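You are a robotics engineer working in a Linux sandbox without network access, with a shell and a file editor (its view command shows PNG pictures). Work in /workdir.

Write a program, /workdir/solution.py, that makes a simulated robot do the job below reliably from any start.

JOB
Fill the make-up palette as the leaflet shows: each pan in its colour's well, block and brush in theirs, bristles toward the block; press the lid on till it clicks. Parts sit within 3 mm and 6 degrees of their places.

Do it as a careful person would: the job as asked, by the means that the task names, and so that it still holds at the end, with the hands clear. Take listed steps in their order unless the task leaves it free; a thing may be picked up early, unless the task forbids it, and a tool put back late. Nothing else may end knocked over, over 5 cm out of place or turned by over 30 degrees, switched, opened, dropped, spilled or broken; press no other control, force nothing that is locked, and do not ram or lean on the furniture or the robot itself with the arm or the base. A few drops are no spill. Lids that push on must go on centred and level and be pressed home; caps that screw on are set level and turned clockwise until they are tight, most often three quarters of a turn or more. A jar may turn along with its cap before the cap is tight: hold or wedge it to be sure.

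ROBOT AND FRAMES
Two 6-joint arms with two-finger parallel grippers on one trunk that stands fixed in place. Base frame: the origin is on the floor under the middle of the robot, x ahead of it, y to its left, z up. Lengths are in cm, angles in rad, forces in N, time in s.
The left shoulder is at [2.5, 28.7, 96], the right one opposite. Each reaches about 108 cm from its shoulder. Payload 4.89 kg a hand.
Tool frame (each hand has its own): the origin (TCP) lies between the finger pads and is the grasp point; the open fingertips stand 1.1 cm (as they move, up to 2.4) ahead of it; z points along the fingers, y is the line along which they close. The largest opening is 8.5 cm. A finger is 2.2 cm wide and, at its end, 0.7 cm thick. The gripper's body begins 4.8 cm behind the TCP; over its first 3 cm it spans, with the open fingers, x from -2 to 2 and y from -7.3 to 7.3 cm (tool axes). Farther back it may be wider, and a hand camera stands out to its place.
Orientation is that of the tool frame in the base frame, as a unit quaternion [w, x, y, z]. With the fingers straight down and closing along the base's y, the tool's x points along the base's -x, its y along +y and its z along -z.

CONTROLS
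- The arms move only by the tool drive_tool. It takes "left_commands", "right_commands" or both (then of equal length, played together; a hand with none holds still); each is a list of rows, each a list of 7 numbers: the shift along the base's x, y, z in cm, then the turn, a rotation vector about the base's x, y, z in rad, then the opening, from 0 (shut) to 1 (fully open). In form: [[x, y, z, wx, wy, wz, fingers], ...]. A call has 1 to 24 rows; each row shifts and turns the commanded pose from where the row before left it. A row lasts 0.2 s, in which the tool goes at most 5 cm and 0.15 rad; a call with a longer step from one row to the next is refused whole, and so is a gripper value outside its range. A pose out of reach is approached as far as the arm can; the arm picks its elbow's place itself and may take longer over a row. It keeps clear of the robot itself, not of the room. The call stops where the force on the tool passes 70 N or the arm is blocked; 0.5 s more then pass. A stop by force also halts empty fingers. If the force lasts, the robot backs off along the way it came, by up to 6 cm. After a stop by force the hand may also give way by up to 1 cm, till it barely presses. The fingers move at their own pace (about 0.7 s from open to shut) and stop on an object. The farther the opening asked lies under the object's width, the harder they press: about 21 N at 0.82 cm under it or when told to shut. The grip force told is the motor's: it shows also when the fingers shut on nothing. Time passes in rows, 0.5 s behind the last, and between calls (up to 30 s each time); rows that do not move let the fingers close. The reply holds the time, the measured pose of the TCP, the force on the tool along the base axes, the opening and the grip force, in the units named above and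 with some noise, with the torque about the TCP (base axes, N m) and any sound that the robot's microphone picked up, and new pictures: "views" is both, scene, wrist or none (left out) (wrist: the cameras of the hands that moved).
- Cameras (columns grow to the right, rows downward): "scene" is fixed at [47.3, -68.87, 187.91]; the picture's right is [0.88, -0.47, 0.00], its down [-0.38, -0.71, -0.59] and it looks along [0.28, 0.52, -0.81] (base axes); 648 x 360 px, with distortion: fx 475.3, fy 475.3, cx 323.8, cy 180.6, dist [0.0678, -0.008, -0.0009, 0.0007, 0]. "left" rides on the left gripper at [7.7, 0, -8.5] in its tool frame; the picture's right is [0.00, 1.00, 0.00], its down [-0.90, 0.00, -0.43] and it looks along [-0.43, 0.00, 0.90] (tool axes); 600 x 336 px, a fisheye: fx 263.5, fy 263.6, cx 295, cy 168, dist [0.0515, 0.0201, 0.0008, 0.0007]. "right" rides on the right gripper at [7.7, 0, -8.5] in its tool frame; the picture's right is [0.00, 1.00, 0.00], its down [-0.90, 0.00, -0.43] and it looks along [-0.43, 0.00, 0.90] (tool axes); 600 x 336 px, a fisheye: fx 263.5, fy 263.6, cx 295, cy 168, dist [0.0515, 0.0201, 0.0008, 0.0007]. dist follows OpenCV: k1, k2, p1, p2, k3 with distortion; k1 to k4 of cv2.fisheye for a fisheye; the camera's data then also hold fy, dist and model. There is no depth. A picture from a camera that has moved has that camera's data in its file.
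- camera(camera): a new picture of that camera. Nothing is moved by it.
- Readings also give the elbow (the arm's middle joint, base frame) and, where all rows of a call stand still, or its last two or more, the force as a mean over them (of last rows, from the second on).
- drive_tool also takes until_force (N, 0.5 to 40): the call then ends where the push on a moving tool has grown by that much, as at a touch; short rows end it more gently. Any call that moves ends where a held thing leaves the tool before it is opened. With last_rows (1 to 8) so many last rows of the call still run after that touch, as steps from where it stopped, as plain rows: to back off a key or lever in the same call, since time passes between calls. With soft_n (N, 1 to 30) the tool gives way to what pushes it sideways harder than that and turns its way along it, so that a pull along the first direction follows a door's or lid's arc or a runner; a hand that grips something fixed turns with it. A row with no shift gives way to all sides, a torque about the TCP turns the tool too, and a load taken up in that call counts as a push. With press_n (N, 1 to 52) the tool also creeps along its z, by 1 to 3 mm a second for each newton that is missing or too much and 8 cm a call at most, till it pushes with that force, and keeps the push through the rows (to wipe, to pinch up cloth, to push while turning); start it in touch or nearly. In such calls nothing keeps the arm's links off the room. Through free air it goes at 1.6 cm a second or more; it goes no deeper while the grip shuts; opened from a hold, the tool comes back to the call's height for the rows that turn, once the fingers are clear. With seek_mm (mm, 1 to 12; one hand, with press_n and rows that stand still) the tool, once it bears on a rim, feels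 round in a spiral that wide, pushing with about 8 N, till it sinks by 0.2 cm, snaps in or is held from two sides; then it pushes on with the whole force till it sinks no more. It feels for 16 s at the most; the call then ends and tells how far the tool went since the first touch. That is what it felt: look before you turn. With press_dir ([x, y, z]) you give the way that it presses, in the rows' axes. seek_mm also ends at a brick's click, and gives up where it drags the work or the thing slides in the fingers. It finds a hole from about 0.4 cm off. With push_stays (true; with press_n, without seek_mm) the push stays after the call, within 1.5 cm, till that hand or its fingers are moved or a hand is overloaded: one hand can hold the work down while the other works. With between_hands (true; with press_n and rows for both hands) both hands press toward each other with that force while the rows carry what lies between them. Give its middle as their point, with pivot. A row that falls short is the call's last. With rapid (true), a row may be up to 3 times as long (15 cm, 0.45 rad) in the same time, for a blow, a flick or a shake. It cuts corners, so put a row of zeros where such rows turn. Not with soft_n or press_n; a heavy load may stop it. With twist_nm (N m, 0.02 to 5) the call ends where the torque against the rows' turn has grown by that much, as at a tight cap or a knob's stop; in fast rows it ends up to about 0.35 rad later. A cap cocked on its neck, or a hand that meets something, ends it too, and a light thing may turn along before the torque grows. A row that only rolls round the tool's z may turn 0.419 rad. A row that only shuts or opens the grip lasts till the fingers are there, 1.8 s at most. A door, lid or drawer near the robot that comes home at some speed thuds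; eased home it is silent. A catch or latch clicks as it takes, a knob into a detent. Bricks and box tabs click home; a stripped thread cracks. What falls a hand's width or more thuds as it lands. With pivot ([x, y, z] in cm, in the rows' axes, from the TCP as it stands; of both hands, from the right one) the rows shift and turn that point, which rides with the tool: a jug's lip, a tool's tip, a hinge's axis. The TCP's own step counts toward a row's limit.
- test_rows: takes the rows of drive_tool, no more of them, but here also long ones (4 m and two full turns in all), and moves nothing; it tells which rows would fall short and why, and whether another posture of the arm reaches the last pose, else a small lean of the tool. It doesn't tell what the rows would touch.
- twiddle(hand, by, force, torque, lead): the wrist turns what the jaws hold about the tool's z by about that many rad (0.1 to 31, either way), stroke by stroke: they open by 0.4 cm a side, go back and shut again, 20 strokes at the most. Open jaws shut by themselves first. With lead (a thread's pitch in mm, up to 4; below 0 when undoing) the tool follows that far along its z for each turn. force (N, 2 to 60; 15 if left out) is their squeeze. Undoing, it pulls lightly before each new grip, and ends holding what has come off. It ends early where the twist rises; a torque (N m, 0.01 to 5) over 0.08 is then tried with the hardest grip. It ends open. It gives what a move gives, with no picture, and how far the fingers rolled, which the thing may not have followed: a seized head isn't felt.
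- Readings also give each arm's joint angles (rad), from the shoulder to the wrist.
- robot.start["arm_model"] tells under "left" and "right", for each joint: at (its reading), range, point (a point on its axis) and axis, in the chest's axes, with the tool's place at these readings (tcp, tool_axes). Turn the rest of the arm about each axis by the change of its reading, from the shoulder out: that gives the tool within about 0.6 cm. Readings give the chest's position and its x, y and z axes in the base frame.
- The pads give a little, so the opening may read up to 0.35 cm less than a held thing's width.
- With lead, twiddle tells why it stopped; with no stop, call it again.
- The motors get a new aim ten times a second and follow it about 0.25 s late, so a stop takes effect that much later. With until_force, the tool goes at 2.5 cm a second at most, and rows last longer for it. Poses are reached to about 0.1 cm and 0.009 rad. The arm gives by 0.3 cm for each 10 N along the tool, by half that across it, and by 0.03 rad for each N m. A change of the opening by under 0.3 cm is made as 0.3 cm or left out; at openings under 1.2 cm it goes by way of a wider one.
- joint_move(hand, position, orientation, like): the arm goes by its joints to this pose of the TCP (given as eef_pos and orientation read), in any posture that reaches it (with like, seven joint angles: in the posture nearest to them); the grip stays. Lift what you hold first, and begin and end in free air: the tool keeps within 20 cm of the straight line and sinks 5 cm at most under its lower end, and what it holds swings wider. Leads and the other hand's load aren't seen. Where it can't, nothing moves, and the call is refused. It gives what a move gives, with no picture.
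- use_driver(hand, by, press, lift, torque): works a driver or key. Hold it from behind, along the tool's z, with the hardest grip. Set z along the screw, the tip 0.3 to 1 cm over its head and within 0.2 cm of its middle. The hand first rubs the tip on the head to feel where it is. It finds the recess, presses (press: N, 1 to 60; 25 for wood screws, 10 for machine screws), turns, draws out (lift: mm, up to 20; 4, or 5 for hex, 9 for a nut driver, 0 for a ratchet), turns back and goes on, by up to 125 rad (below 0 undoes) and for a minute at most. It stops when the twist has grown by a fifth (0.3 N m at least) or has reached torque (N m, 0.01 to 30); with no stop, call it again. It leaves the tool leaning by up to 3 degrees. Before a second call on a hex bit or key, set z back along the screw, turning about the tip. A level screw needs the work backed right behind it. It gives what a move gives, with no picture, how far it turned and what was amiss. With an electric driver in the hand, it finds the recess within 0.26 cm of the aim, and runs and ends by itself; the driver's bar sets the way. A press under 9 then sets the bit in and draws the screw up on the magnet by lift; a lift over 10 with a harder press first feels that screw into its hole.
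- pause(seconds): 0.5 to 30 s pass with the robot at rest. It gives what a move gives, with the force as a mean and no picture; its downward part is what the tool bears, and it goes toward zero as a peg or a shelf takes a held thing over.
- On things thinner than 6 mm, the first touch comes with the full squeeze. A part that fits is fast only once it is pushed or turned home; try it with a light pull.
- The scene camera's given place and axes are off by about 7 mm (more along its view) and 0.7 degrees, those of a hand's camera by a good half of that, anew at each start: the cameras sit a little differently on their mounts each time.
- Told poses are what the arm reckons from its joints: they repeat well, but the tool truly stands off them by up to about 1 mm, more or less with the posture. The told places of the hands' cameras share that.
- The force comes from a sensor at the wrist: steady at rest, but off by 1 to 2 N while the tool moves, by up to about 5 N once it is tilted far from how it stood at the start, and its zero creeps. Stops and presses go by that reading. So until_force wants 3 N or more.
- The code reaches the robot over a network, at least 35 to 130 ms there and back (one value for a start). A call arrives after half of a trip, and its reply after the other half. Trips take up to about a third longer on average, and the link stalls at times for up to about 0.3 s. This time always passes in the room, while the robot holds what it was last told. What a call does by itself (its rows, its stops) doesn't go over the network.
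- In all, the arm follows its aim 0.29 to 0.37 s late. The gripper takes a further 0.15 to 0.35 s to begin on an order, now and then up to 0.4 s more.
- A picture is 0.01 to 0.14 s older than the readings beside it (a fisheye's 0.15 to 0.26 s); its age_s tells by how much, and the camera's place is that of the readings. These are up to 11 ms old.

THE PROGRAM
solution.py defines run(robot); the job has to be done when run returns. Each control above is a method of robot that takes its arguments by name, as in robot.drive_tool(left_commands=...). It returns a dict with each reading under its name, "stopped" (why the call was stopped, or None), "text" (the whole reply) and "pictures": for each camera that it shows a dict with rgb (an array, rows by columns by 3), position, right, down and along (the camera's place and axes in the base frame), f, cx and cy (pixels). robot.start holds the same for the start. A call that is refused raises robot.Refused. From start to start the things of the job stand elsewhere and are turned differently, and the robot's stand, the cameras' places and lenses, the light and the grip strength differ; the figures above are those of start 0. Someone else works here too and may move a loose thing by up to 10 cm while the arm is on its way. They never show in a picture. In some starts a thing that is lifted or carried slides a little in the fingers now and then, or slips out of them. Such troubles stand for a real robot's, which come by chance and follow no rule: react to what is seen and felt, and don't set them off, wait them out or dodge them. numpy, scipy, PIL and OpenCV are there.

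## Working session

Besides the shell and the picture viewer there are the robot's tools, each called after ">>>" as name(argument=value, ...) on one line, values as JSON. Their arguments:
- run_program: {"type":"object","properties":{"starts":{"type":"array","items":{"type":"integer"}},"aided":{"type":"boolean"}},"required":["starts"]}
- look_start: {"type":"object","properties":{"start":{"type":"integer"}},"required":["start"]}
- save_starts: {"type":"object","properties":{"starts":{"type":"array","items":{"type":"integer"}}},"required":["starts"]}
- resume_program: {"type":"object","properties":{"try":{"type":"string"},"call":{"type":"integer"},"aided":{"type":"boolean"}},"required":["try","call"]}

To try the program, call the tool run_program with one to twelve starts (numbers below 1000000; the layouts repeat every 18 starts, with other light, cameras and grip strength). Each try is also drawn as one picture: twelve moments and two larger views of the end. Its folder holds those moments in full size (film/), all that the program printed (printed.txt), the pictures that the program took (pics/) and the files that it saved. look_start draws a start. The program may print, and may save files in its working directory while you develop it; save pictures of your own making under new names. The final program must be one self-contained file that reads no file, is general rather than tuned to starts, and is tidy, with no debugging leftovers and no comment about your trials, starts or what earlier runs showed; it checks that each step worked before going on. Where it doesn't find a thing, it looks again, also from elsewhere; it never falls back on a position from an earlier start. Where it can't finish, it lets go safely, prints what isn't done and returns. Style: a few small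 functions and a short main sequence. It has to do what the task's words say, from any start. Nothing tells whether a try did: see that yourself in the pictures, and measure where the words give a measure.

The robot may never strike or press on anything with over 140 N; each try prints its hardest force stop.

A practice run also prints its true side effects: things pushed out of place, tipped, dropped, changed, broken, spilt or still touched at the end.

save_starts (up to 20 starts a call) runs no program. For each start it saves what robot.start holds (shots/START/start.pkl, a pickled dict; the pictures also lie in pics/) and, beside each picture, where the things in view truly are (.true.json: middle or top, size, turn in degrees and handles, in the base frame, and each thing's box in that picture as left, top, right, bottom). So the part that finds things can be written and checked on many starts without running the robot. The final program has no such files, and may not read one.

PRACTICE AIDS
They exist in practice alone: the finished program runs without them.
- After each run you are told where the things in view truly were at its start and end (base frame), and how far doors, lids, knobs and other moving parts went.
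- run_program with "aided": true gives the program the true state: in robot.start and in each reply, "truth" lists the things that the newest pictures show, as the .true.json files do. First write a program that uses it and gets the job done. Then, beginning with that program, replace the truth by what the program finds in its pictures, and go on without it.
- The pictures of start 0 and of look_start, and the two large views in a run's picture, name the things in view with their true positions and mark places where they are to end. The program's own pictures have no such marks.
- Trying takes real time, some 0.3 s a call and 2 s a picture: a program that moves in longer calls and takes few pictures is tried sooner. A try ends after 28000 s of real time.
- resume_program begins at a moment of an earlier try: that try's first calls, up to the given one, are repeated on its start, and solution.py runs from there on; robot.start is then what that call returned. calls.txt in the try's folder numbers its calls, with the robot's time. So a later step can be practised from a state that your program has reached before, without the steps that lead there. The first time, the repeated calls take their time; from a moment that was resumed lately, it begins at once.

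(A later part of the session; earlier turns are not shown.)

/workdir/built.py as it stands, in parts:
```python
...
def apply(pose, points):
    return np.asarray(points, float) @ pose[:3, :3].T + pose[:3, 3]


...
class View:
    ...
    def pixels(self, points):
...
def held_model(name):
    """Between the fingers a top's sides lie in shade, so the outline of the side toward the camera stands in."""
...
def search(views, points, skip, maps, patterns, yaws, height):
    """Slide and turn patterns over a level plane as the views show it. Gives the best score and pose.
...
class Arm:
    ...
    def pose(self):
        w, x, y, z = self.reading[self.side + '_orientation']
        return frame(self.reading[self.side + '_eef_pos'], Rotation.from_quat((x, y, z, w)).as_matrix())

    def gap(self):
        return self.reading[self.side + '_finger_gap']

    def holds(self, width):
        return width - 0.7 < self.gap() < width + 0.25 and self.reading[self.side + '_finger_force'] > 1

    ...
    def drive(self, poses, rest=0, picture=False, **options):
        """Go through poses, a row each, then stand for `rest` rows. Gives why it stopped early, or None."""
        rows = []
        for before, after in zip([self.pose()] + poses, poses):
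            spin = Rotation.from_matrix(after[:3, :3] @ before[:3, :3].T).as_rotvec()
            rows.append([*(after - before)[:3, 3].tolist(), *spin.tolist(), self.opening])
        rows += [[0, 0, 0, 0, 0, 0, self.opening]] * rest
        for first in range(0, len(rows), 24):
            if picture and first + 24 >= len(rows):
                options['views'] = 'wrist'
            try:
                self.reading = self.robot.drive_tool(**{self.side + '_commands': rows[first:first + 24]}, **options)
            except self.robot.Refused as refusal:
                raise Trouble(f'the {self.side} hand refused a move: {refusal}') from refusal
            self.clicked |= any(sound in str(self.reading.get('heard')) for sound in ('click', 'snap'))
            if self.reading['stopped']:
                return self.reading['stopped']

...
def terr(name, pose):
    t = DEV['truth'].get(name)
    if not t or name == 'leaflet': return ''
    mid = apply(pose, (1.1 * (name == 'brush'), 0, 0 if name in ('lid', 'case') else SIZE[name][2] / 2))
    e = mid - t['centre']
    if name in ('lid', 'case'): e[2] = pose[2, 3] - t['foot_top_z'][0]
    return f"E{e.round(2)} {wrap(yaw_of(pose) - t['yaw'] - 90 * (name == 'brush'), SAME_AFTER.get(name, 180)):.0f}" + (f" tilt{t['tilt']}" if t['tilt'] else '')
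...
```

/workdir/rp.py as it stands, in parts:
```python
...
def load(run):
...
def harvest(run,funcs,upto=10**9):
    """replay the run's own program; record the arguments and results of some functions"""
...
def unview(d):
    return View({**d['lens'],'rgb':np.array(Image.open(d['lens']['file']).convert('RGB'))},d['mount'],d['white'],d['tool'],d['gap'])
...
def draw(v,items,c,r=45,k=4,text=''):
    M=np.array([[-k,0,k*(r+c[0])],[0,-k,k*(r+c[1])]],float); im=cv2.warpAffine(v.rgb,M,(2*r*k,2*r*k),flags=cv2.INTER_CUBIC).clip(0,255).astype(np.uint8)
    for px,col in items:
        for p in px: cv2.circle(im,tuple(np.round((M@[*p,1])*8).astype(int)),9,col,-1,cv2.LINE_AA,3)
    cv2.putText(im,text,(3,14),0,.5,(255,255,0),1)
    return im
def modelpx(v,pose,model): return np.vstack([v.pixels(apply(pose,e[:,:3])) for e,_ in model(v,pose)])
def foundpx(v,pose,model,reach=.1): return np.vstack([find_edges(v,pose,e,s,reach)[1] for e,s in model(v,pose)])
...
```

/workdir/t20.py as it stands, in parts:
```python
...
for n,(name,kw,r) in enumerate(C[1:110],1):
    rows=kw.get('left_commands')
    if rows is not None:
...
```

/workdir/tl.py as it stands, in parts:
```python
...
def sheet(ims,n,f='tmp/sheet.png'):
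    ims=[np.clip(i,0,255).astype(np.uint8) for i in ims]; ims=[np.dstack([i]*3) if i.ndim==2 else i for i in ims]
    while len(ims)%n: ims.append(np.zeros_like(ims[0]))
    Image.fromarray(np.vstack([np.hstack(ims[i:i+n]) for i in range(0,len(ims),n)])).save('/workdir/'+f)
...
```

>>> run_program(starts=[18,19,20,21,22,23,24,25], aided=true)

```text
start 18: the program ran to its end; ended at 1167 s after 326 calls; force stops 0; side effects: none; picture: runs/014_start18/film.png
truly, at the start (base frame, cm): palette case middle [94.5, 7.3, 75.0], turned -91.0 degrees; white pan middle [84.6, -30.4, 74.6], turned 143.0 degrees; beige pan middle [81.2, 44.2, 74.6], turned -21.0 degrees; brown pan middle [79.4, -29.9, 74.6], turned -173.0 degrees; black pan middle [91.9, 34.8, 75.0], turned -103.0 degrees; yellow pan middle [79.0, 36.5, 75.0], turned 167.0 degrees; orange pan middle [89.9, -30.3, 74.6], turned -83.0 degrees; red pan middle [90.2, 28.7, 75.0], turned -170.0 degrees; pink pan middle [86.1, -14.2, 75.0], turned -100.0 degrees; green pan middle [91.0, -14.9, 75.0], turned 160.0 degrees; teal pan middle [85.0, 28.1, 75.0], turned 99.0 degrees; blue pan middle [75.7, 41.9, 74.6], turned 95.0 degrees; purple pan middle [80.3, -14.2, 75.0], turned -91.0 degrees; blending block middle [97.2, 27.1, 75.1], turned -35.0 degrees; lip brush middle [96.8, -17.3, 75.0], turned -6.0 degrees; palette lid middle [73.9, 7.7, 75.9], turned -93.0 degrees
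truly, at the end (base frame, cm): palette case middle [94.5, 7.7, 75.0], turned -90.0 degrees; white pan middle [99.0, 17.0, 75.4], turned -90.0 degrees; beige pan middle [99.0, 12.6, 75.4], turned 0.0 degrees; brown pan middle [98.9, 8.2, 75.4], turned -90.0 degrees; black pan middle [98.9, 3.8, 75.4], turned -90.0 degrees; yellow pan middle [94.6, 17.0, 75.4], turned 180.0 degrees; orange pan middle [94.6, 12.6, 75.4], turned 0.0 degrees; red pan middle [94.5, 8.2, 75.4], turned 179.0 degrees; pink pan middle [94.5, 3.9, 75.4], turned -90.0 degrees; green pan middle [90.2, 17.1, 75.4], turned -180.0 degrees; teal pan middle [90.2, 12.6, 75.4], turned 90.0 degrees; blue pan middle [90.2, 8.3, 75.4], turned 0.0 degrees; purple pan middle [90.1, 3.9, 75.4], turned -90.0 degrees; blending block middle [98.3, -0.9, 75.5], turned -1.0 degrees; lip brush middle [92.4, -0.9, 76.1], turned -90.0 degrees; palette lid middle [87.3, 7.8, 76.9], turned -92.0 degrees
Once more: the fingers did not get round the yellow.
Once more: the left hand was stopped: stopped in row 7 (left hand): the held thing left the tool; the commanded pose is now the measured one.
Once more: the orange is not where it was.
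Once more: the orange is not to be seen.
Once more: the orange is not where it was.
Once more: the orange is not to be seen.
Once more: the brush is not to be seen.
Once more: the brush is not to be seen.
Once more: the brush is not to be seen.
Not in place: orange, brush, lid

start 19: the program ran to its end; ended at 55 s after 32 calls; force stops 0; side effects: none; picture: runs/014_start19/film.png
truly, at the start (base frame, cm): palette case middle [86.7, 0.9, 75.0], turned -89.0 degrees; white pan middle [75.3, -25.8, 75.0], turned -77.0 degrees; beige pan middle [80.5, 39.3, 74.6], turned -44.0 degrees; brown pan middle [84.2, -33.0, 74.6], turned 25.0 degrees; black pan middle [86.9, 29.8, 75.0], turned -103.0 degrees; yellow pan middle [77.1, 28.8, 75.0], turned 93.0 degrees; orange pan middle [82.5, -26.1, 75.0], turned 159.0 degrees; red pan middle [87.8, 21.0, 75.0], turned 12.0 degrees; pink pan middle [81.1, -19.2, 75.0], turned -100.0 degrees; green pan middle [101.6, -23.3, 74.6], turned 88.0 degrees; teal pan middle [81.1, 23.2, 75.0], turned -89.0 degrees; blue pan middle [75.3, 23.2, 75.0], turned -78.0 degrees; purple pan middle [75.3, -19.2, 75.0], turned -91.0 degrees; blending block middle [91.8, 26.5, 75.1], turned -84.0 degrees; lip brush middle [91.8, -22.3, 75.0], turned -6.0 degrees; palette lid middle [68.5, 3.1, 75.9], turned -95.0 degrees
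truly, at the end (base frame, cm): palette case middle [86.7, 0.9, 75.0], turned -89.0 degrees; white pan middle [75.3, -25.8, 75.0], turned -77.0 degrees; beige pan middle [80.5, 39.3, 74.6], turned -44.0 degrees; brown pan middle [84.2, -33.0, 74.6], turned 25.0 degrees; black pan middle [86.9, 29.8, 75.0], turned -103.0 degrees; yellow pan middle [77.1, 28.8, 75.0], turned 93.0 degrees; orange pan middle [82.5, -26.1, 75.0], turned 159.0 degrees; red pan middle [87.8, 21.0, 75.0], turned 12.0 degrees; pink pan middle [81.1, -19.2, 75.0], turned -100.0 degrees; green pan middle [101.6, -23.3, 74.6], turned 88.0 degrees; teal pan middle [81.1, 23.2, 75.0], turned -89.0 degrees; blue pan middle [75.3, 23.2, 75.0], turned -78.0 degrees; purple pan middle [75.3, -19.2, 75.0], turned -91.0 degrees; blending block middle [91.8, 26.5, 75.1], turned -84.0 degrees; lip brush middle [91.8, -22.3, 75.0], turned -6.0 degrees; palette lid middle [68.5, 3.1, 75.9], turned -95.0 degrees
Once more: the case was not felt where it was seen.
Once more: the case was not felt where it was seen.
Once more: the case was not felt where it was seen.
Once more: the case was not felt where it was seen.
Once more: the case was not felt where it was seen.
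Stopped: the table could not be measured.
Not in place: black, brown, beige, white, pink, red, orange, yellow, purple, blue, teal, green, brush, block, lid

start 20: the program ran to its end; ended at 1396 s after 438 calls; force stops 0; side effects: none; picture: runs/014_start20/film.png
truly, at the start (base frame, cm): palette case middle [88.0, 10.4, 75.0], turned 89.0 degrees; white pan middle [86.0, -18.5, 75.0], turned 9.0 degrees; beige pan middle [80.8, 46.8, 74.6], turned -88.0 degrees; brown pan middle [81.5, -18.7, 75.0], turned -88.0 degrees; black pan middle [86.9, 39.8, 75.0], turned -103.0 degrees; yellow pan middle [75.3, 39.8, 75.0], turned -87.0 degrees; orange pan middle [76.7, -24.1, 74.6], turned -91.0 degrees; red pan middle [88.7, 26.4, 74.6], turned 24.0 degrees; pink pan middle [81.1, -9.2, 75.0], turned -100.0 degrees; green pan middle [99.8, -14.2, 74.6], turned -121.0 degrees; teal pan middle [77.3, 34.4, 75.0], turned -57.0 degrees; blue pan middle [70.7, 46.2, 74.6], turned 53.0 degrees; purple pan middle [75.3, -9.2, 75.0], turned -91.0 degrees; blending block middle [100.4, 37.7, 74.8], turned 101.0 degrees; lip brush middle [92.4, -8.8, 75.0], turned -40.0 degrees; palette lid middle [69.5, 13.8, 75.9], turned -87.0 degrees
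truly, at the end (base frame, cm): palette case middle [89.1, 10.5, 75.0], turned 85.0 degrees; white pan middle [83.8, 1.6, 75.4], turned 174.0 degrees; beige pan middle [84.2, 5.9, 75.4], turned 175.0 degrees; brown pan middle [84.6, 10.3, 75.4], turned -95.0 degrees; black pan middle [85.0, 14.6, 75.4], turned -95.0 degrees; yellow pan middle [88.1, 1.1, 75.4], turned -95.0 degrees; orange pan middle [88.6, 5.5, 75.4], turned -95.0 degrees; red pan middle [89.0, 9.9, 75.4], turned 85.0 degrees; pink pan middle [89.4, 14.3, 75.4], turned -95.0 degrees; green pan middle [92.5, 0.7, 75.4], turned 175.0 degrees; teal pan middle [92.9, 5.1, 75.4], turned -95.0 degrees; blue pan middle [93.4, 9.5, 75.4], turned 85.0 degrees; purple pan middle [93.8, 13.9, 75.4], turned -96.0 degrees; blending block middle [59.7, -4.4, 74.8], turned 154.0 degrees; lip brush middle [90.8, 19.0, 76.3], turned 85.0 degrees; palette lid middle [69.5, 13.8, 75.9], turned -87.0 degrees
Once more: the left hand was stopped: stopped in row 24 (left hand): the held thing left the tool; the commanded pose is now the measured one.
Once more: the fingers did not get round the brush.
Once more: the fingers did not get round the brush.
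Once more: the fingers did not get round the brush.
Once more: the block does not go in.
Once more: the block does not go in.
Once more: the block does not go in.
Once more: the block does not go in.
Once more: the brush is not to be seen.
Not in place: brush, block, lid

start 21: the program ran to its end; ended at 613 s after 230 calls; force stops 0; side effects: none; picture: runs/014_start21/film.png
truly, at the start (base frame, cm): palette case middle [88.6, 13.0, 75.0], turned -93.0 degrees; white pan middle [74.7, -14.0, 75.0], turned -77.0 degrees; beige pan middle [81.7, 49.1, 74.6], turned -172.0 degrees; brown pan middle [84.8, -23.4, 74.6], turned 154.0 degrees; black pan middle [84.8, 39.4, 75.0], turned -136.0 degrees; yellow pan middle [73.6, 41.5, 75.0], turned 19.0 degrees; orange pan middle [78.9, -25.8, 74.6], turned 45.0 degrees; red pan middle [86.9, 33.2, 75.0], turned -81.0 degrees; pink pan middle [81.1, -9.2, 75.0], turned -100.0 degrees; green pan middle [96.8, -3.7, 74.6], turned -150.0 degrees; teal pan middle [81.1, 33.2, 75.0], turned -89.0 degrees; blue pan middle [75.3, 33.2, 75.0], turned -78.0 degrees; purple pan middle [75.3, -9.2, 75.0], turned -91.0 degrees; blending block middle [92.3, 31.1, 75.1], turned 90.0 degrees; lip brush middle [97.5, -12.1, 74.6], turned 175.0 degrees; palette lid middle [68.4, 13.5, 75.9], turned -83.0 degrees
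truly, at the end (base frame, cm): palette case middle [89.2, 13.8, 75.0], turned -94.0 degrees; white pan middle [94.2, 22.9, 75.4], turned -94.0 degrees; beige pan middle [93.9, 18.5, 75.4], turned 176.0 degrees; brown pan middle [93.6, 14.1, 75.4], turned 176.0 degrees; black pan middle [93.3, 9.7, 75.4], turned 176.0 degrees; yellow pan middle [89.8, 23.2, 75.4], turned -4.0 degrees; orange pan middle [89.5, 18.8, 75.4], turned 86.0 degrees; red pan middle [89.2, 14.4, 75.4], turned -94.0 degrees; pink pan middle [89.0, 10.1, 75.4], turned -93.0 degrees; green pan middle [85.5, 23.5, 75.4], turned -93.0 degrees; teal pan middle [85.1, 19.1, 75.4], turned -94.0 degrees; blue pan middle [84.9, 14.7, 75.4], turned -94.0 degrees; purple pan middle [84.6, 10.3, 75.4], turned -94.0 degrees; blending block middle [92.5, 5.1, 75.5], turned 86.0 degrees; lip brush middle [86.5, 5.4, 75.8], turned -94.0 degrees; palette lid middle [89.2, 13.8, 76.7], turned -94.0 degrees
Once more: the fingers did not get round the brush.
The palette is filled and shut.

start 22: the program ran to its end; ended at 58 s after 21 calls; force stops 1, the hardest at 70 N; side effects: none; picture: runs/014_start22/film.png
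truly, at the start (base frame, cm): palette case middle [87.6, 22.3, 75.0], turned -88.0 degrees; white pan middle [86.8, -10.7, 75.0], turned 13.0 degrees; beige pan middle [81.1, 49.8, 75.0], turned -90.0 degrees; brown pan middle [77.4, -11.6, 75.6], turned 176.0 degrees; black pan middle [84.4, 56.8, 74.6], turned -49.0 degrees; yellow pan middle [73.8, 50.9, 75.0], turned 49.0 degrees; orange pan middle [88.7, -0.2, 75.0], turned -113.0 degrees; red pan middle [89.8, 41.1, 75.0], turned -88.0 degrees; pink pan middle [80.2, -4.9, 75.0], turned -10.0 degrees; green pan middle [101.9, -4.3, 74.6], turned -73.0 degrees; teal pan middle [81.1, 43.2, 75.0], turned -89.0 degrees; blue pan middle [75.0, 41.0, 75.0], turned -81.0 degrees; purple pan middle [80.2, -10.6, 75.0], turned -2.0 degrees; blending block middle [92.7, 47.4, 75.1], turned -175.0 degrees; lip brush middle [83.3, 5.8, 75.0], turned 84.0 degrees; palette lid middle [67.8, 24.6, 75.9], turned -90.0 degrees
truly, at the end (base frame, cm): palette case middle [94.9, 21.9, 75.0], turned -94.0 degrees; white pan middle [86.8, -10.7, 75.0], turned 13.0 degrees; beige pan middle [81.1, 49.8, 75.0], turned -90.0 degrees; brown pan middle [77.4, -11.6, 75.6], turned 176.0 degrees; black pan middle [84.4, 56.8, 74.6], turned -49.0 degrees; yellow pan middle [73.8, 50.9, 75.0], turned 49.0 degrees; orange pan middle [88.7, -0.2, 75.0], turned -113.0 degrees; red pan middle [89.8, 41.1, 75.0], turned -88.0 degrees; pink pan middle [80.2, -4.9, 75.0], turned -10.0 degrees; green pan middle [101.9, -4.3, 74.6], turned -73.0 degrees; teal pan middle [81.1, 43.2, 75.0], turned -89.0 degrees; blue pan middle [75.0, 41.0, 75.0], turned -81.0 degrees; purple pan middle [80.2, -10.6, 75.0], turned -2.0 degrees; blending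 block middle [92.7, 47.4, 75.1], turned -175.0 degrees; lip brush middle [83.3, 5.8, 75.0], turned 84.0 degrees; palette lid middle [80.0, 25.7, 75.9], turned -94.0 degrees
Once more: the right hand fell short.
Once more: the right hand was stopped: stopped in row 10 (right hand): the force on the tool passed its limit at 70 N (the readings are from after the stop); the commanded pose is now the measured one.
Once more: the right hand fell short.
Once more: the right hand fell short.
Once more: the right hand fell short.
Stopped: the table could not be measured.
Not in place: black, brown, beige, white, pink, red, orange, yellow, purple, blue, teal, green, brush, block, lid

start 23: the program ran to its end; ended at 703 s after 240 calls; force stops 0; side effects: none; picture: runs/014_start23/film.png
truly, at the start (base frame, cm): palette case middle [93.2, 13.9, 75.0], turned -86.0 degrees; white pan middle [85.5, -15.3, 75.0], turned -71.0 degrees; beige pan middle [86.3, 41.6, 75.0], turned 32.0 degrees; brown pan middle [80.5, -25.7, 74.6], turned 165.0 degrees; black pan middle [91.3, 39.8, 75.0], turned -103.0 degrees; yellow pan middle [76.3, 48.9, 74.6], turned -178.0 degrees; orange pan middle [80.3, -16.7, 75.0], turned -160.0 degrees; red pan middle [91.2, 33.2, 75.0], turned -81.0 degrees; pink pan middle [86.1, -9.2, 75.0], turned -100.0 degrees; green pan middle [91.9, -9.2, 75.0], turned -79.0 degrees; teal pan middle [86.1, 32.7, 75.0], turned -30.0 degrees; blue pan middle [79.6, 33.3, 75.0], turned -78.0 degrees; purple pan middle [80.3, -9.2, 75.0], turned -91.0 degrees; blending block middle [106.9, 37.1, 74.8], turned 167.0 degrees; lip brush middle [98.0, -8.7, 75.0], turned -163.0 degrees; palette lid middle [73.8, 12.9, 75.9],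 turned -94.0 degrees
truly, at the end (base frame, cm): palette case middle [91.6, 11.6, 75.0], turned -89.0 degrees; white pan middle [95.9, 21.0, 75.4], turned 1.0 degrees; beige pan middle [95.9, 16.6, 75.4], turned 1.0 degrees; brown pan middle [95.9, 12.2, 75.4], turned -179.0 degrees; black pan middle [96.0, 7.8, 75.4], turned -89.0 degrees; yellow pan middle [91.5, 20.9, 75.4], turned -179.0 degrees; orange pan middle [91.5, 16.5, 75.4], turned -90.0 degrees; red pan middle [91.6, 12.2, 75.4], turned -89.0 degrees; pink pan middle [91.7, 7.8, 75.4], turned -89.0 degrees; green pan middle [87.1, 20.9, 75.4], turned -89.0 degrees; teal pan middle [87.2, 16.5, 75.4], turned 1.0 degrees; blue pan middle [87.2, 12.1, 75.4], turned -89.0 degrees; purple pan middle [87.2, 7.7, 75.4], turned -89.0 degrees; blending block middle [95.5, 3.0, 75.5], turned -180.0 degrees; lip brush middle [89.5, 2.9, 75.8], turned -89.0 degrees; palette lid middle [91.6, 11.6, 76.7], turned -89.0 degrees
Once more: the right camera could not be tuned.
Once more: the white does not go in.
Once more: the right hand was stopped: stopped in row 7 (right hand): the held thing left the tool; the commanded pose is now the measured one.
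The palette is filled and shut.

start 24: the program ran to its end; ended at 595 s after 214 calls; force stops 0; side effects: none; picture: runs/014_start24/film.png
truly, at the start (base frame, cm): palette case middle [86.8, 5.8, 75.0], turned -91.0 degrees; white pan middle [75.3, -20.8, 75.0], turned -77.0 degrees; beige pan middle [74.0, 34.0, 75.0], turned -38.0 degrees; brown pan middle [78.0, -27.4, 74.6], turned -106.0 degrees; black pan middle [86.9, 34.8, 75.0], turned -103.0 degrees; yellow pan middle [71.6, 41.9, 74.6], turned 33.0 degrees; orange pan middle [82.7, -21.9, 75.0], turned 124.0 degrees; red pan middle [86.9, 28.2, 75.0], turned -81.0 degrees; pink pan middle [81.1, -14.2, 75.0], turned -100.0 degrees; green pan middle [97.1, -13.3, 74.6], turned 88.0 degrees; teal pan middle [81.1, 28.2, 75.0], turned -89.0 degrees; blue pan middle [75.3, 28.2, 75.0], turned -78.0 degrees; purple pan middle [75.3, -14.2, 75.0], turned -91.0 degrees; blending block middle [98.9, 33.0, 74.8], turned 63.0 degrees; lip brush middle [104.6, -19.1, 74.6], turned -172.0 degrees; palette lid middle [69.3, 9.4, 75.9], turned -88.0 degrees
truly, at the end (base frame, cm): palette case middle [86.9, 6.2, 75.0], turned -92.0 degrees; white pan middle [91.6, 15.4, 75.4], turned -2.0 degrees; beige pan middle [91.4, 11.0, 75.4], turned 178.0 degrees; brown pan middle [91.3, 6.6, 75.4], turned -2.0 degrees; black pan middle [91.1, 2.2, 75.4], turned -92.0 degrees; yellow pan middle [87.2, 15.5, 75.4], turned 88.0 degrees; orange pan middle [87.1, 11.1, 75.4], turned 88.0 degrees; red pan middle [86.9, 6.7, 75.4], turned -92.0 degrees; pink pan middle [86.8, 2.3, 75.4], turned -92.0 degrees; green pan middle [82.8, 15.7, 75.4], turned 88.0 degrees; teal pan middle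 [82.7, 11.3, 75.4], turned -92.0 degrees; blue pan middle [82.5, 6.9, 75.4], turned -92.0 degrees; purple pan middle [82.4, 2.5, 75.4], turned -92.0 degrees; blending block middle [90.4, -2.5, 75.5], turned 88.0 degrees; lip brush middle [84.3, -2.4, 75.8], turned -92.0 degrees; palette lid middle [86.9, 6.2, 76.7], turned -92.0 degrees
Once more: the left hand was stopped: stopped in row 12 (left hand): the held thing left the tool; the commanded pose is now the measured one.
The palette is filled and shut.

start 25: the program ran to its end; ended at 943 s after 311 calls; force stops 0; side effects: none; picture: runs/014_start25/film.png
truly, at the start (base frame, cm): palette case middle [88.4, 14.6, 75.0], turned -90.0 degrees; white pan middle [83.7, -20.2, 74.6], turned -47.0 degrees; beige pan middle [80.4, 52.3, 74.6], turned -169.0 degrees; brown pan middle [80.0, -11.7, 75.0], turned -74.0 degrees; black pan middle [85.1, 44.4, 75.0], turned -1.0 degrees; yellow pan middle [75.3, 44.8, 75.0], turned -87.0 degrees; orange pan middle [85.8, -11.5, 75.0], turned -92.0 degrees; red pan middle [86.9, 38.2, 75.0], turned -81.0 degrees; pink pan middle [79.8, -5.1, 75.0], turned -98.0 degrees; green pan middle [85.6, -4.9, 75.0], turned -77.0 degrees; teal pan middle [81.1, 38.2, 75.0], turned -89.0 degrees; blue pan middle [73.5, 37.6, 75.0], turned -83.0 degrees; purple pan middle [74.0, -5.3, 75.0], turned -89.0 degrees; blending block middle [91.8, 41.5, 75.1], turned -84.0 degrees; lip brush middle [90.6, -7.9, 75.0], turned -4.0 degrees; palette lid middle [69.9, 18.8, 75.9], turned -92.0 degrees
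truly, at the end (base frame, cm): palette case middle [89.5, 15.6, 75.0], turned -92.0 degrees; white pan middle [94.2, 24.8, 75.4], turned -2.0 degrees; beige pan middle [94.0, 20.4, 75.4], turned 88.0 degrees; brown pan middle [93.9, 16.0, 75.4], turned -92.0 degrees; black pan middle [93.7, 11.6, 75.4], turned -2.0 degrees; yellow pan middle [89.8, 25.0, 75.4], turned -92.0 degrees; orange pan middle [89.7, 20.6, 75.4], turned -92.0 degrees; red pan middle [89.5, 16.2, 75.4], turned -92.0 degrees; pink pan middle [89.4, 11.8, 75.4], turned -92.0 degrees; green pan middle [85.5, 25.1, 75.4], turned -92.0 degrees; teal pan middle [85.3, 20.7, 75.4], turned -92.0 degrees; blue pan middle [85.1, 16.3, 75.4], turned -92.0 degrees; purple pan middle [85.0, 11.9, 75.4], turned -92.0 degrees; blending block middle [93.0, 6.9, 75.5], turned -92.0 degrees; lip brush middle [87.0, 7.1, 75.8], turned -92.0 degrees; palette lid middle [89.5, 15.6, 76.7], turned -92.0 degrees
Once more: the beige does not go in.
Once more: the white does not go in.
Once more: the white does not go in.
The palette is filled and shut.
```

```bash
cd /workdir; cat runs/014_start19/log.txt | head -4; cat runs/014_start22/log.txt; python3 lg.py '014_start18'; python3 lg.py '014_start20'; python3 lg.py '014_start25'
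```

```text
  3    7s case 0.59 0.98 [87.29  0.68 72.89] yaw -89.0 lean 0 E[ 0.59 -0.22 -1.11] -0
  6   12s height 74.1793060887356 72.88602601104841 [-0.  5.  0.] [0.5, -0.1, 0.9]
  7   13s TROUBLE the case was not felt where it was seen
  9   16s case 0.72 0.97 [87.32  0.7  72.83] yaw -89.0 lean 0 E[ 0.62 -0.2  -1.17] -0
  3    6s case 0.65 0.99 [88.21 22.36 73.35] yaw -87.3 lean 0 E[ 0.61  0.06 -0.65] 1
  4   11s short right [ 0.93 -0.18 -1.81] [0. 0. 0.] [-0. 40.  0.] [85.1 25.1 79.1]
  5   14s short right [ 0.23 -0.13 -2.63] [-0.1  0.2 -0.1] [-0. 40.  0.] [85.1 25.1 79.1]
  5   14s TROUBLE the right hand fell short
  7   17s case 0.75 0.99 [88.15 22.36 73.29] yaw -87.3 lean 0 E[ 0.55  0.06 -0.71] 1
  8   21s TROUBLE the right hand was stopped: stopped in row 10 (right hand): the force on the tool passed its limit at 70 N (the readings are from after the stop); the commanded pose is now the measured one
 10   24s case 0.76 0.99 [88.2  22.37 73.31] yaw -87.2 lean 0 E[ 0.6   0.07 -0.69] 1
 11   29s short right [ 1.1  -0.09 -1.91] [0.  0.1 0. ] [-0. 40.  0.] [85.1 25.1 79. ]
 12   32s short right [ 0.33 -0.01 -2.69] [ 0.  -0.1  0.1] [-0. 40.  0.] [85.1 25.1 79. ]
 12   32s TROUBLE the right hand fell short
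 14   35s case 0.78 0.98 [91.91 21.98 73.39] yaw -91.6 lean 0 E[ 0.71  0.08 -0.61] 0
 15   39s short right [ 3.8  -0.13 -4.19] [-0.2  0.1  0.1] [ 0. 40.  0.] [89.1 24.8 79.1]
 16   42s short right [ 3.1  -0.07 -5.  ] [-0.2  0.1  0.2] [ 0. 40.  0.] [89.1 24.8 79.1]
 16   42s TROUBLE the right hand fell short
 18   45s case 0.79 0.99 [93.12 22.07 73.31] yaw -92.1 lean 0 E[ 0.52  0.27 -0.69] -0
 19   50s short right [ 4.85 -0.09 -5.14] [-0.1  0.2 -0.1] [ 0. 40.  0.] [90.3 24.9 79. ]
 20   53s short right [ 4.17 -0.1  -5.88] [0.  0.  0.1] [ 0. 40.  0.] [90.3 24.9 79. ]
 20   53s TROUBLE the right hand fell short
== runs/014_start18/log.txt
 [survey]
19 50s black L30/-13>-1c1.3 h0.64/0.05 i0.19
28 96s brown R0/6>59c2.9 relay -white
30 104s brown L25/-83>-1c1.4 i0.18
40 131s beige L20/-21>-1c0.9 i0.06
49 152s white R0/-37>59c2.5 relay -orange i0.28
59 179s white L15/-31>-1c0.6 i0.05
69 205s pink L20/-9>-1c0.6 i0.42 i0.05
80 233s red L10/10>-0c0.6 i0.05
89 252s orange R0/6>30c2.3 relay i0.03
99 278s orange L10/-60>-0c0.7 i0.03
109 304s yellow L5/-13>-0c4.2 g1.87 !fingers did not get round yellow [survey]
124 344s yellow L25/-12>-0c3.8
126 381s yellow L20/-13>-0c4.3 i0.41 i0.06
137 408s purple L10/-1>-0c0.4 i0.41 i0.07
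148 435s blue L0/95>-0c0.8 i0.44 i0.06
159 464s teal L0/9>-0c0.4 i0.5 i0.43 i0.08
173 502s green L35/-20>-0c1.8 i0.05
182 522s brush R25/84>-0c1.3 g1.01 h0.53/-0.02 i0.06
192 549s block L35/-35>-0c3.4 g3.47 i0.08 sits* brush 0.86 0.08 4.1
205 586s lid L35/-93>-90c2.3 g1.01 !left hand was stopped: stopped in row 7 (left hand): held thing left t sits* pink 0.68 0.06 4.1 [survey] -orange -brush [survey] -brush
239 708s orange L20/-90>-0c2.2 -orange !orange is not where it was sits* pink 0.66 0.07 4.7 [survey] -orange -brush !orange is not to be seen [survey] -brush
268 851s orange L40/-89>-90c8.0 -orange !orange is not where it was sits* pink 0.67 0.07 5.9 [survey] -orange -brush !orange is not to be seen sits* pink 0.60 0.03 4.1 [survey] -brush !brush is not to be seen sits* pink 0.70 0.09 5.9 [survey] -orange -brush !brush is not to be seen [survey] -orange -brush !brush is not to be seen !NOTE abort
end 325 1134s
== runs/014_start20/log.txt
 [survey]
19 49s black L0/-13>-1c0.1 i0.41 i0.06
30 100s brown R20/88>89c2.5 i0.46 i0.05
42 133s beige L0/90>-1c0.8 i0.49 i0.14
54 166s white R15/-81>89c1.1 h0.94/0.33 i0.44 i0.04
67 200s pink L-0/-9>-2c0.1 i0.05
77 224s red L25/-66>-2c2.4 i0.39 i0.07
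88 252s orange R15/-1>-1c0.8 i0.07
98 276s yellow L5/3>-1c0.5 -teal i0.05
108 301s purple L5/-1>-1c0.3 i0.08
117 321s blue L5/-37>-1c0.7 i0.42 i0.09
128 348s teal L10/33>-1c0.7 i0.13
137 369s green R25/58>-1c1.4 i0.49 i0.07
149 401s brush R5/50>29c2.5 relay i0.02
158 422s brush L-0/-151>-1c0.6 !left hand was stopped: stopped in row 24 (left hand): held thing left  [survey]
176 473s brush L-0/-3>-1c1.4 g1.66 !fingers did not get round brush [survey] -block
200 552s brush L0/-3>-1c1.4 -brush g1.66 !fingers did not get round brush [survey]
216 622s brush L20/-3>-1c1.8
218 650s brush L0/-3>-1c1.3 g1.66 !fingers did not get round brush [survey]
241 703s block L20/11>-1c3.8
244 742s block L30/11>-1c4.2 g3.48 i0.78 i0.71 i0.52 i0.65 i0.6 i0.48 case:0.79/-0.,-0.28 i0.71 i0.65 i0.5 !block does not go in [survey] -brush
285 863s block L15/-58>-34c3.8[tw20 ro0] relay g3.63 h0.39/0.2 i0.01
295 913s block L0/-34>-94c0.5
296 916s block L0/-26>-94c0.5 g3.44 case:0.77/0.05,-0.03 i1.01 i0.91 i0.72 i0.82 i0.75 i0.74 i0.76 i0.73 i0.71 !block does not go in sits* brush 0.48 0.44 19.6 [survey] -brush
345 1048s block L0/-27>-94c0.5 g3.48 i0.78 i0.73 i0.76 case:0.77/-0.,-0.08 i0.76 i0.74 i0.68 i0.78 i0.75 i0.73 !block does not go in sits* brush 0.47 0.41 22.4 [survey]
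387 1202s block L0/-27>-5c0.9 g3.48 i0.86 i0.85 i0.8 i0.78 i0.79 i0.66 case:0.75/0.02,-0.09 i0.81 i0.84 i0.75 !block does not go in sits* brush 0.35 0.65 24.7 [survey] -brush !brush is not to be seen !NOTE abort
end 437 1364s
== runs/014_start25/log.txt
 [survey]
19 49s black L5/-2>0c0.2 i0.08
28 92s brown L5/14>0c0.7 i0.05
37 113s beige L0/101>0c0.7 h0.50/-0.26 i0.65 i0.32 i0.33 h0.36/0. i0.32 i0.31 i0.32 h0.97/-0.27 i0.8 i0.33 i0.32 !beige does not go in [survey]
78 240s beige L0/100>1c0.7 h0.47/-0.01 i0.06
88 294s white L25/-47>1c1.2 i0.72 i0.75 i0.67 h0.81/-0.28 i0.69 i0.68 i0.68 i0.66 i0.68 i0.64 !white does not go in case:0.97/0.03,0.26 [survey]
129 418s white L25/-48>-2c1.2 h0.50/-0.27 i0.72 i0.28 i0.27 h0.44/-0.3 i0.7 i0.27 i0.25 h0.44/-0.33 i0.73 i0.63 i0.22 !white does not go in [survey]
179 591s white L25/-49>-2c1.2 i0.52 i0.08
191 653s pink L-0/-8>-2c0.1 -green i0.06
200 673s red L0/9>-2c0.3 -block i0.45 i0.06
211 698s orange L15/-3>-1c0.7 -brush i0.49 i0.08
222 726s yellow L-0/4>-1c0.4 i0.05
231 745s purple L-0/1>-1c0.2 i0.52 i0.08
242 771s blue L20/7>-1c0.7 i0.44 i0.05
253 798s teal L0/2>-2c0.3 i0.48 i0.06
264 823s green L5/14>-2c0.6 i0.47 i0.05
275 850s brush R20/86>-2c0.9 h0.53/-0.14 i0.99 i0.21
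287 880s block L10/6>-2c1.2 g3.52 i0.05
300 914s lid L0/-92>-92c0.8 i0.09 !HEARD snap press-0.08
end 308 936s
```

View /workdir/runs/014_start18/film.png

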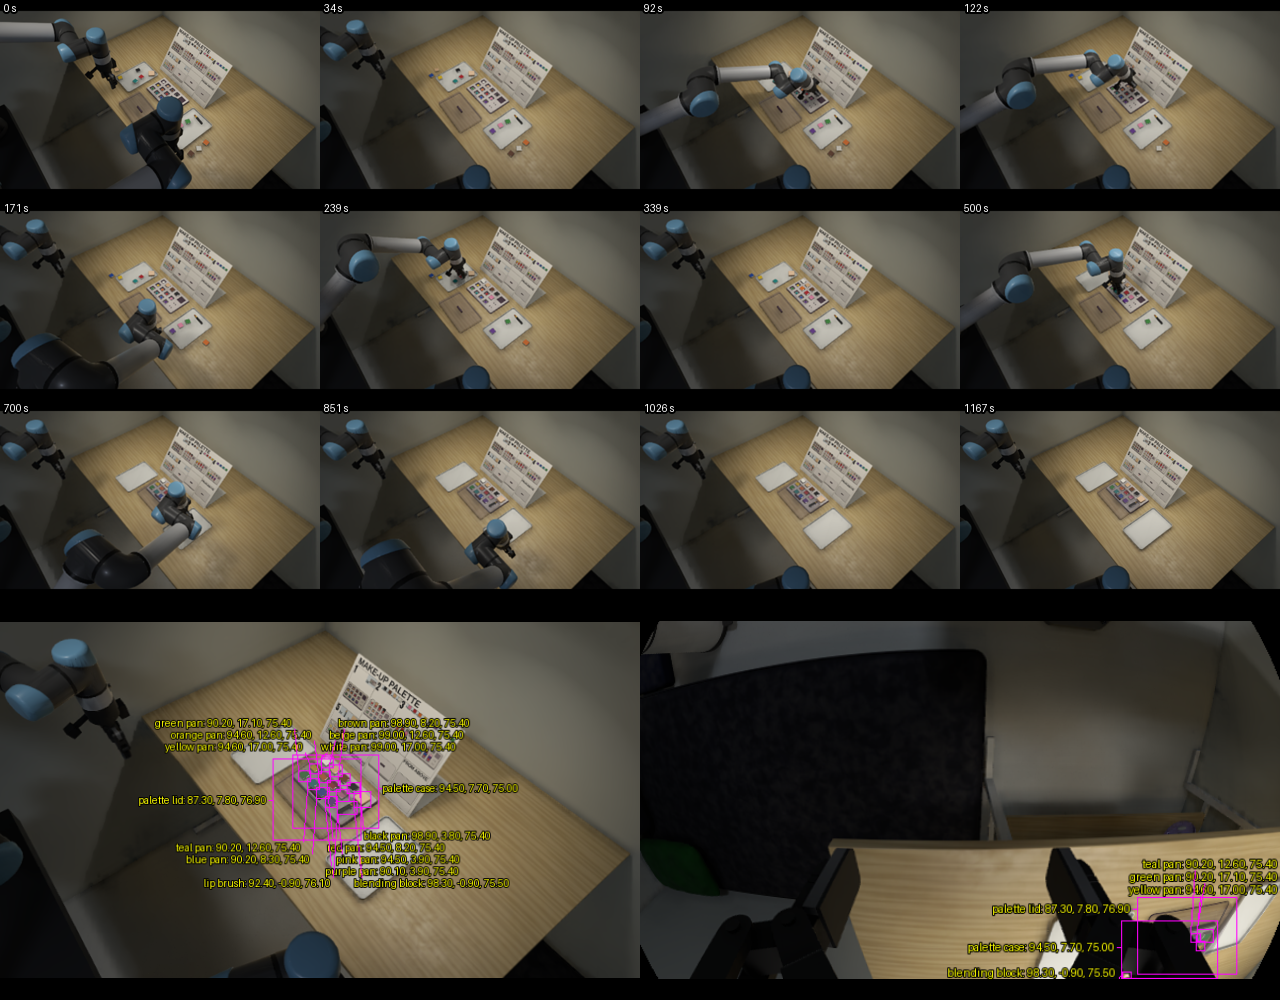

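```bash
cd /workdir; python3 lg.py '014_start2[134]' '!|brush|block|lid|sits|h0'; grep -E "held|MOVE" runs/014_start25/log.txt | sed -n 5,22p | cut -c1-150; cat > t27.py <<'E'
from rp import *
for d in sorted(glob.glob('runs/'+sys.argv[1])):
    run=os.path.basename(d); C=load(run); T={}
    for n,(name,kw,r) in enumerate(C):
        if r.get('stopped') and 'left the tool' in r['stopped']:
            side='left' if 'left_commands' in kw else 'right'; rows=np.array(kw[side+'_commands']); k=int(re.search(r'row (\d+)',r['stopped'])[1])
            print(run,n,'row',k,'of',len(rows),'dt',round(r['time_s']-C[n-1][2]['time_s'],1),'from',C[n-1][2][side+'_eef_pos'],'at',r[side+'_eef_pos'],'gap',C[n-1][2][side+'_finger_gap'],r[side+'_finger_gap'],'F',C[n-1][2][side+'_finger_force'],r.get('heard'),'step',rows[max(k-4,0):k,:3].round(1).tolist())
            before=dict(T); after={}
            for _,_,q in C[n:n+14]:
                for t in q.get('truth') or []: after[t['name']]=t
            for m,t in after.items():
                if m in before and np.abs(np.subtract(t['centre'],before[m]['centre'])).max()>.25: print('    ',m,before[m]['centre'],before[m]['yaw'],'->',t['centre'],t['yaw'],'tilt',t['tilt'],t['foot_top_z'])
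        for t in r.get('truth') or []: T[t['name']]=t
E
python3 t27.py '014*'
```

```text
== runs/014_start21/log.txt
40 124s brown L5/-33>-3c0.4 h0.67/0.09 i0.11
50 147s beige L0/8>-3c0.4 h0.33/0.02 i0.43 i0.03
79 214s red L0/9>-2c0.4 -block i0.45 i0.06
167 426s brush R29/42>26c8.1[tw-35 ro15] relay g0.0 !fingers did not get round brush [survey]
184 475s brush R25/69>26c5.0 relay g1.04 h0.32/-0.43 i0.03
193 519s brush L0/-154>-4c0.7 -brush brush:1.00/0.48,-0.08 g1.01 i0.87 i0.1
207 555s block L10/0>-4c2.5 g3.47 i0.11
219 585s lid L0/-83>-94c0.8 g1.01 i0.08 !HEARD snap press-0.06
== runs/014_start23/log.txt
 !right camera could not be tuned [survey]
60 173s white L25/-72>2c1.3 i0.56 i0.53 i0.25 case:0.96/0.08,0.26 h0.81/-0.34 i0.76 i0.75 i0.74 h0.81/-0.38 i0.72 i0.72 i0.71 !white does not go in [survey]
178 513s green L35/11>1c2.0 -brush i0.43 i0.08
189 540s brush R5/108>151c5.5[tw0 ro15] relay g1.08 !right hand was stopped: stopped in row 7 (right hand): held thing left [survey]
207 593s brush L20/-8>1c1.3 g1.01 h0.61/0.01 i0.08
217 643s block L30/-13>1c2.8 g3.49 i0.1
229 674s lid L5/-94>-89c0.9 g1.01 i0.08 !HEARD snap press-0.03
== runs/014_start24/log.txt
19 50s black L10/-12>-1c0.4 g2.79 !left hand was stopped: stopped in row 12 (left hand): held thing left  [survey]
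166 472s brush R34/89>29c7.6[tw-20 ro15] relay g1.08 h0.59/-0.32 i0.1
175 496s brush L0/-151>-1c0.7 -brush brush:1.00/0.75,0.11 g0.99 i0.84 i0.06
189 531s block L15/-27>-1c1.5 g3.48 i0.35 i0.18
203 567s lid L0/-88>-92c0.7 g0.99 i0.1 !HEARD snap press-0.02
 37  113s MOVE beige L0/101>0c0.7
 42  128s  held 0.50 [-0.26 -0.01 -0.01] [-0.  -0.4  0. ] E[-0.28 -0.04  0.17] -1 gap 2.81
 50  153s  held 0.36 [ 0.   -0.01  0.  ] [0. 0. 0.] E[-0.05  0.02  0.18] 0 tilt1 gap 2.81
 58  178s  held 0.97 [-0.27 -0.02 -0.01] [ 0.  -0.5 -0. ] E[-0.29 -0.01  0.16] 0 tilt1 gap 2.81
 78  240s MOVE beige L0/100>1c0.7
 84  286s  held 0.47 [-0.01 -0.04 -0.  ] [ 0. -0.  0.] E[-0.13 -0.08 -0.  ] -0 tilt1 gap 2.81
 88  294s MOVE white L25/-47>1c1.2
 93  307s  held 0.81 [-0.24 -0.07 -0.01] [ 0.  -0.5  0. ] E[-0.42 -0.11  0.12] 0 tilt2 gap 2.81
101  332s  held 0.81 [-0.28 -0.08 -0.01] [-0.  -0.6  0. ] E[-0.54 -0.16  0.03] -0 tilt1 gap 2.81
109  356s  held 0.81 [-0.23 -0.09 -0.01] [ 0.  -0.9  0. ] E[-0.48 -0.07  0.04] 0 tilt1 gap 2.81
129  418s MOVE white L25/-48>-2c1.2
135  466s  held 0.50 [-0.27  0.   -0.01] [-0.   0.2  0. ] E[-0.48  0.    0.07] -0 tilt2 gap 2.81
143  490s  held 0.44 [-0.3  -0.   -0.01] [-0.   0.2  0. ] E[-0.57  0.01  0.17] 0 tilt2 gap 2.81
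151  515s  held 0.44 [-0.33 -0.   -0.01] [ 0.  0. -0.] E[-0.58  0.03  0.14] 0 tilt2 gap 2.81
179  591s MOVE white L25/-49>-2c1.2
185  638s  held 0.81 [-0.04 -0.1  -0.  ] [ 0.  -0.9  0. ] E[-0.25 -0.13 -0.01] 0 tilt1 gap 2.81
191  653s MOVE pink L-0/-8>-2c0.1
196  665s  held 1.00 [ 0.08 -0.02 -0.  ] [ 0.  -1.4 -0. ] E[-0.09 -0.02 -0.14] 0 tilt1 gap 2.81
014_start18 210 row 7 of 9 dt 2.1 from [73.87, 8.42, 79.37] at [94.47, 8.37, 83.33] gap 1.01 0.0 F 29.8 None step [[4.1, -0.0, 0.0], [4.1, -0.0, 0.0], [4.1, -0.0, 0.0], [0.0, 0.0, 0.0]]
     lip brush [92.2, -0.9, 75.8] -90.0 -> [92.4, -0.9, 76.1] -90.0 tilt 10 [74.9, 77.3]
     palette lid [73.8, 7.7, 75.9] -93.0 -> [87.3, 7.8, 76.9] -92.0 tilt 8 [74.0, 79.8]
014_start20 165 row 24 of 24 dt 5.5 from [62.19, -4.76, 76.52] at [91.21, 19.35, 80.94] gap 1.0 0.0 F 34.8 None step [[1.4, 1.1, -0.0], [1.4, 1.1, -0.0], [1.4, 1.1, -0.0], [0.0, 0.0, -0.5]]
     lip brush [63.0, -4.2, 74.6] -61.0 -> [88.8, 19.3, 75.8] 87.0 tilt 0 [75.2, 76.4]
014_start21 172 row 1 of 1 dt 1.9 from [97.93, -12.09, 77.34] at [98.01, -12.18, 77.73] gap 4.0 0.0 F 0.2 None step [[0.0, 0.0, 0.0]]
     lip brush [97.5, -12.1, 74.6] 175.0 -> [97.1, -11.9, 74.6] 159.0 tilt 0 [74.0, 75.2]
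014_start23 195 row 7 of 12 dt 2.0 from [96.88, -7.73, 77.37] at [74.75, -6.18, 81.5] gap 1.08 0.0 F 39.8 None step [[-4.2, 0.3, -0.0], [-4.2, 0.3, -0.0], [-4.2, 0.3, -0.0], [-4.2, 0.3, -0.0]]
     lip brush [97.8, -8.8, 75.0] -163.0 -> [83.5, -7.4, 75.0] -98.0 tilt 0 [74.4, 75.6]
014_start24 24 row 12 of 13 dt 2.6 from [86.9, 34.71, 77.5] at [91.05, 1.8, 81.03] gap 2.79 1.68 F 38.1 None step [[0.5, -4.1, -0.0], [0.0, 0.0, -0.6], [0.0, 0.0, 0.0], [0.0, 0.0, 0.0]]
     black pan [86.9, 34.7, 75.0] -104.0 -> [90.9, 3.3, 75.9] -92.0 tilt 0 [75.2, 76.5]
```

```bash
cd /workdir; awk '$1>=37 && $1<=46 || $1>=88 && $1<=96 || $1>=129 && $1<=138' runs/014_start25/log.txt | grep -v 'sits\|keep' | grep -v ' part [^wb]\| part bl\| part br' | cut -c1-170; echo; awk '$1>=60 && $1<=78' runs/014_start23/log.txt | cut -c1-170; cat > t28.py <<'E'
from rp import *
ims=[]
for run,ns in (('014_start25',(42,50,93,135,185)),('014_start23',(65,73,81))):
    H=harvest(run,['in_hand'],max(ns)+1)
    for n in ns:
        h=min(H,key=lambda h:abs(h['n']-n)); v=unview(h['args'][0]); name=h['args'][1]; pose=v.tool@h['res']; m=held_model(name)
        ims.append(draw(v,[(modelpx(v,v.tool@h['args'][2],m),(0,0,255)),(modelpx(v,pose,m),(0,255,0)),(foundpx(v,pose,m,.1),(255,0,0))],v.pixels(apply(pose,[0,0,1])),r=50,k=3,text=f"{run[4:]} {h['n']} {name}"))
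sheet(ims,4)
E
time python3 t28.py
```

```text
 37  113s  follow case 1.00 [ 0.01 -0.01  0.  ] [ 0.  0. -0.] E[-0.09 -0.01 -0.04] 0
 37  113s MOVE beige L0/101>0c0.7
 38  118s  part beige 0.50 [80.28 52.29 73.96] yaw 11.3 lean 0 E[-0.12 -0.01  0.01] 0
 38  118s  aim [ 0.06 -0.02  0.  ] [0.  0.  0.1] room 1.19
 40  121s  down [ 0.04  0.04 -0.  ] [-0.2 -0.   0. ] False [0.4, -0.2, 0.6]
 41  123s  gap 2.81 33.3 [0.6, -0.4, 0.5]
 42  128s  follow case 0.94 [-0. -0.  0.] [0. 0. 0.] E[-0.1  -0.   -0.04] 0
 42  128s  held 0.50 [-0.26 -0.01 -0.01] [-0.  -0.4  0. ] E[-0.28 -0.04  0.17] -1 gap 2.81
 44  132s  in [0.08 0.01 0.65] [ 0.  -0.1 -0.2] True [0.7, -0.1, -0.1]
 45  137s  rub [-0.07  0.07  0.6 ] [0.1 0.3 0.1] False [-0.3, 2.1, 1.0]
 46  138s  in [-0.01  0.01  0.32] [-0.   0.1 -0.1] True [0.1, 1.8, 1.2]
 88  294s  follow case 1.00 [0.04 0.03 0.  ] [ 0.  0. -0.] E[-0.17 -0.02 -0.04] -0
 88  294s MOVE white L25/-47>1c1.2
 89  298s  part white 0.66 [ 83.49 -20.14  73.96] yaw -47.2 lean 0 E[-0.21  0.06  0.01] -0
 89  298s  aim [-0.16 -0.13  0.  ] [0.  0.  0.1] room 1.37
 91  302s  down [ 0.03 -0.04  0.07] [ 0.3  0.  -0.1] False [-0.1, -1.1, -1.1]
 92  303s  gap 2.81 26.5 [0.3, -0.1, -0.6]
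 93  307s  follow case 0.96 [-0.01  0.03  0.  ] [ 0.  0. -0.] E[-0.14 -0.01 -0.04] -0
 93  307s  held 0.81 [-0.24 -0.07 -0.01] [ 0.  -0.5  0. ] E[-0.42 -0.11  0.12] 0 tilt2 gap 2.81
 95  311s  in [-0.05  0.04  0.72] [ 0.  -0.1  0.2] True [0.6, 0.3, -0.3]
 96  316s  rub [-0.01 -0.02  0.77] [ 0.1  0.3 -0.2] False [1.0, 1.6, 1.5]
129  418s  part white 0.74 [ 83.65 -20.39  73.96] yaw -47.9 lean 0 E[0.05 0.01 0.01] 0
129  418s MOVE white L25/-48>-2c1.2
131  456s  part white 0.63 [ 83.37 -20.3   73.96] yaw -48.2 lean 0 E[-0.23  0.1   0.01] -0
131  456s  aim [-0.26 -0.15  0.  ] [ 0.   0.  -0.4] room 1.54
133  460s  down [-0.06 -0.03  0.03] [0.1 0.5 0.1] False [1.0, -0.8, -1.3]
134  462s  gap 2.81 33.5 [0.8, -0.8, -1.0]
135  466s  follow case 0.97 [0.04 0.   0.  ] [ 0.  0. -0.] E[-0.16 -0.04 -0.04] 0
135  466s  held 0.50 [-0.27  0.   -0.01] [-0.   0.2  0. ] E[-0.48  0.    0.07] -0 tilt2 gap 2.81
137  470s  in [-0.02 -0.03  0.72] [0.2 0.2 0.1] True [1.1, -0.2, -1.1]
138  474s  rub [0.06 0.07 0.64] [-0.4 -0.3  0. ] False [1.2, 0.4, -2.0]

 60  173s  follow case 1.00 [0.01 0.04 0.  ] [0. 0. 0.] E[ 0.09 -0.13  0.01] 0
 60  173s  sits beige 0.89 0.10 0.9 [1] [-0.01  0.09  0.  ] [0.  0.  0.9] E[-0.   -0.17 -0.04] 0
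 60  173s MOVE white L25/-72>2c1.3
 61  177s  part white 0.72 [ 85.49 -15.35  74.41] yaw 19.5 lean 0 E[-0.01 -0.05  0.06] 1
 61  177s  part orange 0.69 [ 80.31 -16.82  74.41] yaw 19.5 lean 0 E[ 0.01 -0.12  0.06] -1
 61  177s  aim [0.14 0.15 0.  ] [0.  0.  1.1] room 1.22
 63  181s  down [0.02 0.05 0.05] [0.2 0.1 0. ] False [-0.5, 0.0, 0.4]
 64  183s  gap 2.81 32.1 [-0.4, 0.3, 1.2]
 65  186s  follow case 0.96 [-0.01 -0.04  0.  ] [ 0.  0. -0.] E[ 0.05 -0.12  0.01] 0
 65  186s  held 0.81 [-0.2   0.04 -0.01] [-0.  -0.5 -0. ] E[-0.24  0.02  0.04] 0 gap 2.81
 67  191s  in [0.01 0.04 0.56] [-0.2  0.1 -0.1] True [-1.6, 0.5, 2.6]
 68  196s  rub [-0.07 -0.03  0.53] [-0.1 -0.1  0.3] False [-4.3, -0.1, 2.0]
 69  197s  in [-0.08 -0.03  0.53] [ 0.  -0.1  0.4] True [-3.0, 0.1, 2.2]
 71  208s  rub [-0.01  0.    0.36] [ 0.  -0.1 -0.2] False [-2.6, 2.1, 0.5]
 72  210s  in [ 0.03 -0.01  0.25] [ 0.  -0.2 -0.1] True [-1.3, 1.4, 2.1]
 73  212s  follow case 0.96 [0.08 0.26 0.  ] [ 0.   0.  -0.2] E[ 0.01 -0.09  0.01] -0
 73  212s  held 0.81 [-0.34  0.04 -0.01] [-0.  -0.4 -0. ] E[-0.35  0.03  0.21] 0 tilt2 gap 2.81
 75  216s  in [-0.02  0.04  0.76] [ 0.  -0.1  0. ] True [-1.7, 0.8, 2.2]
 76  221s  rub [-0.01  0.01  0.76] [-0.2  0.2  0.1] False [-3.4, -0.5, 3.7]
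 77  222s  in [ 0.04 -0.01  0.75] [-0.2  0.2  0.1] True [-2.2, 0.2, 2.0]
Once more: the beige does not go in.
Once more: the white does not go in.
Once more: the white does not go in.
Once more: the right camera could not be tuned.
real	3m7.659s
user	3m6.009s
sys	0m1.883s
```

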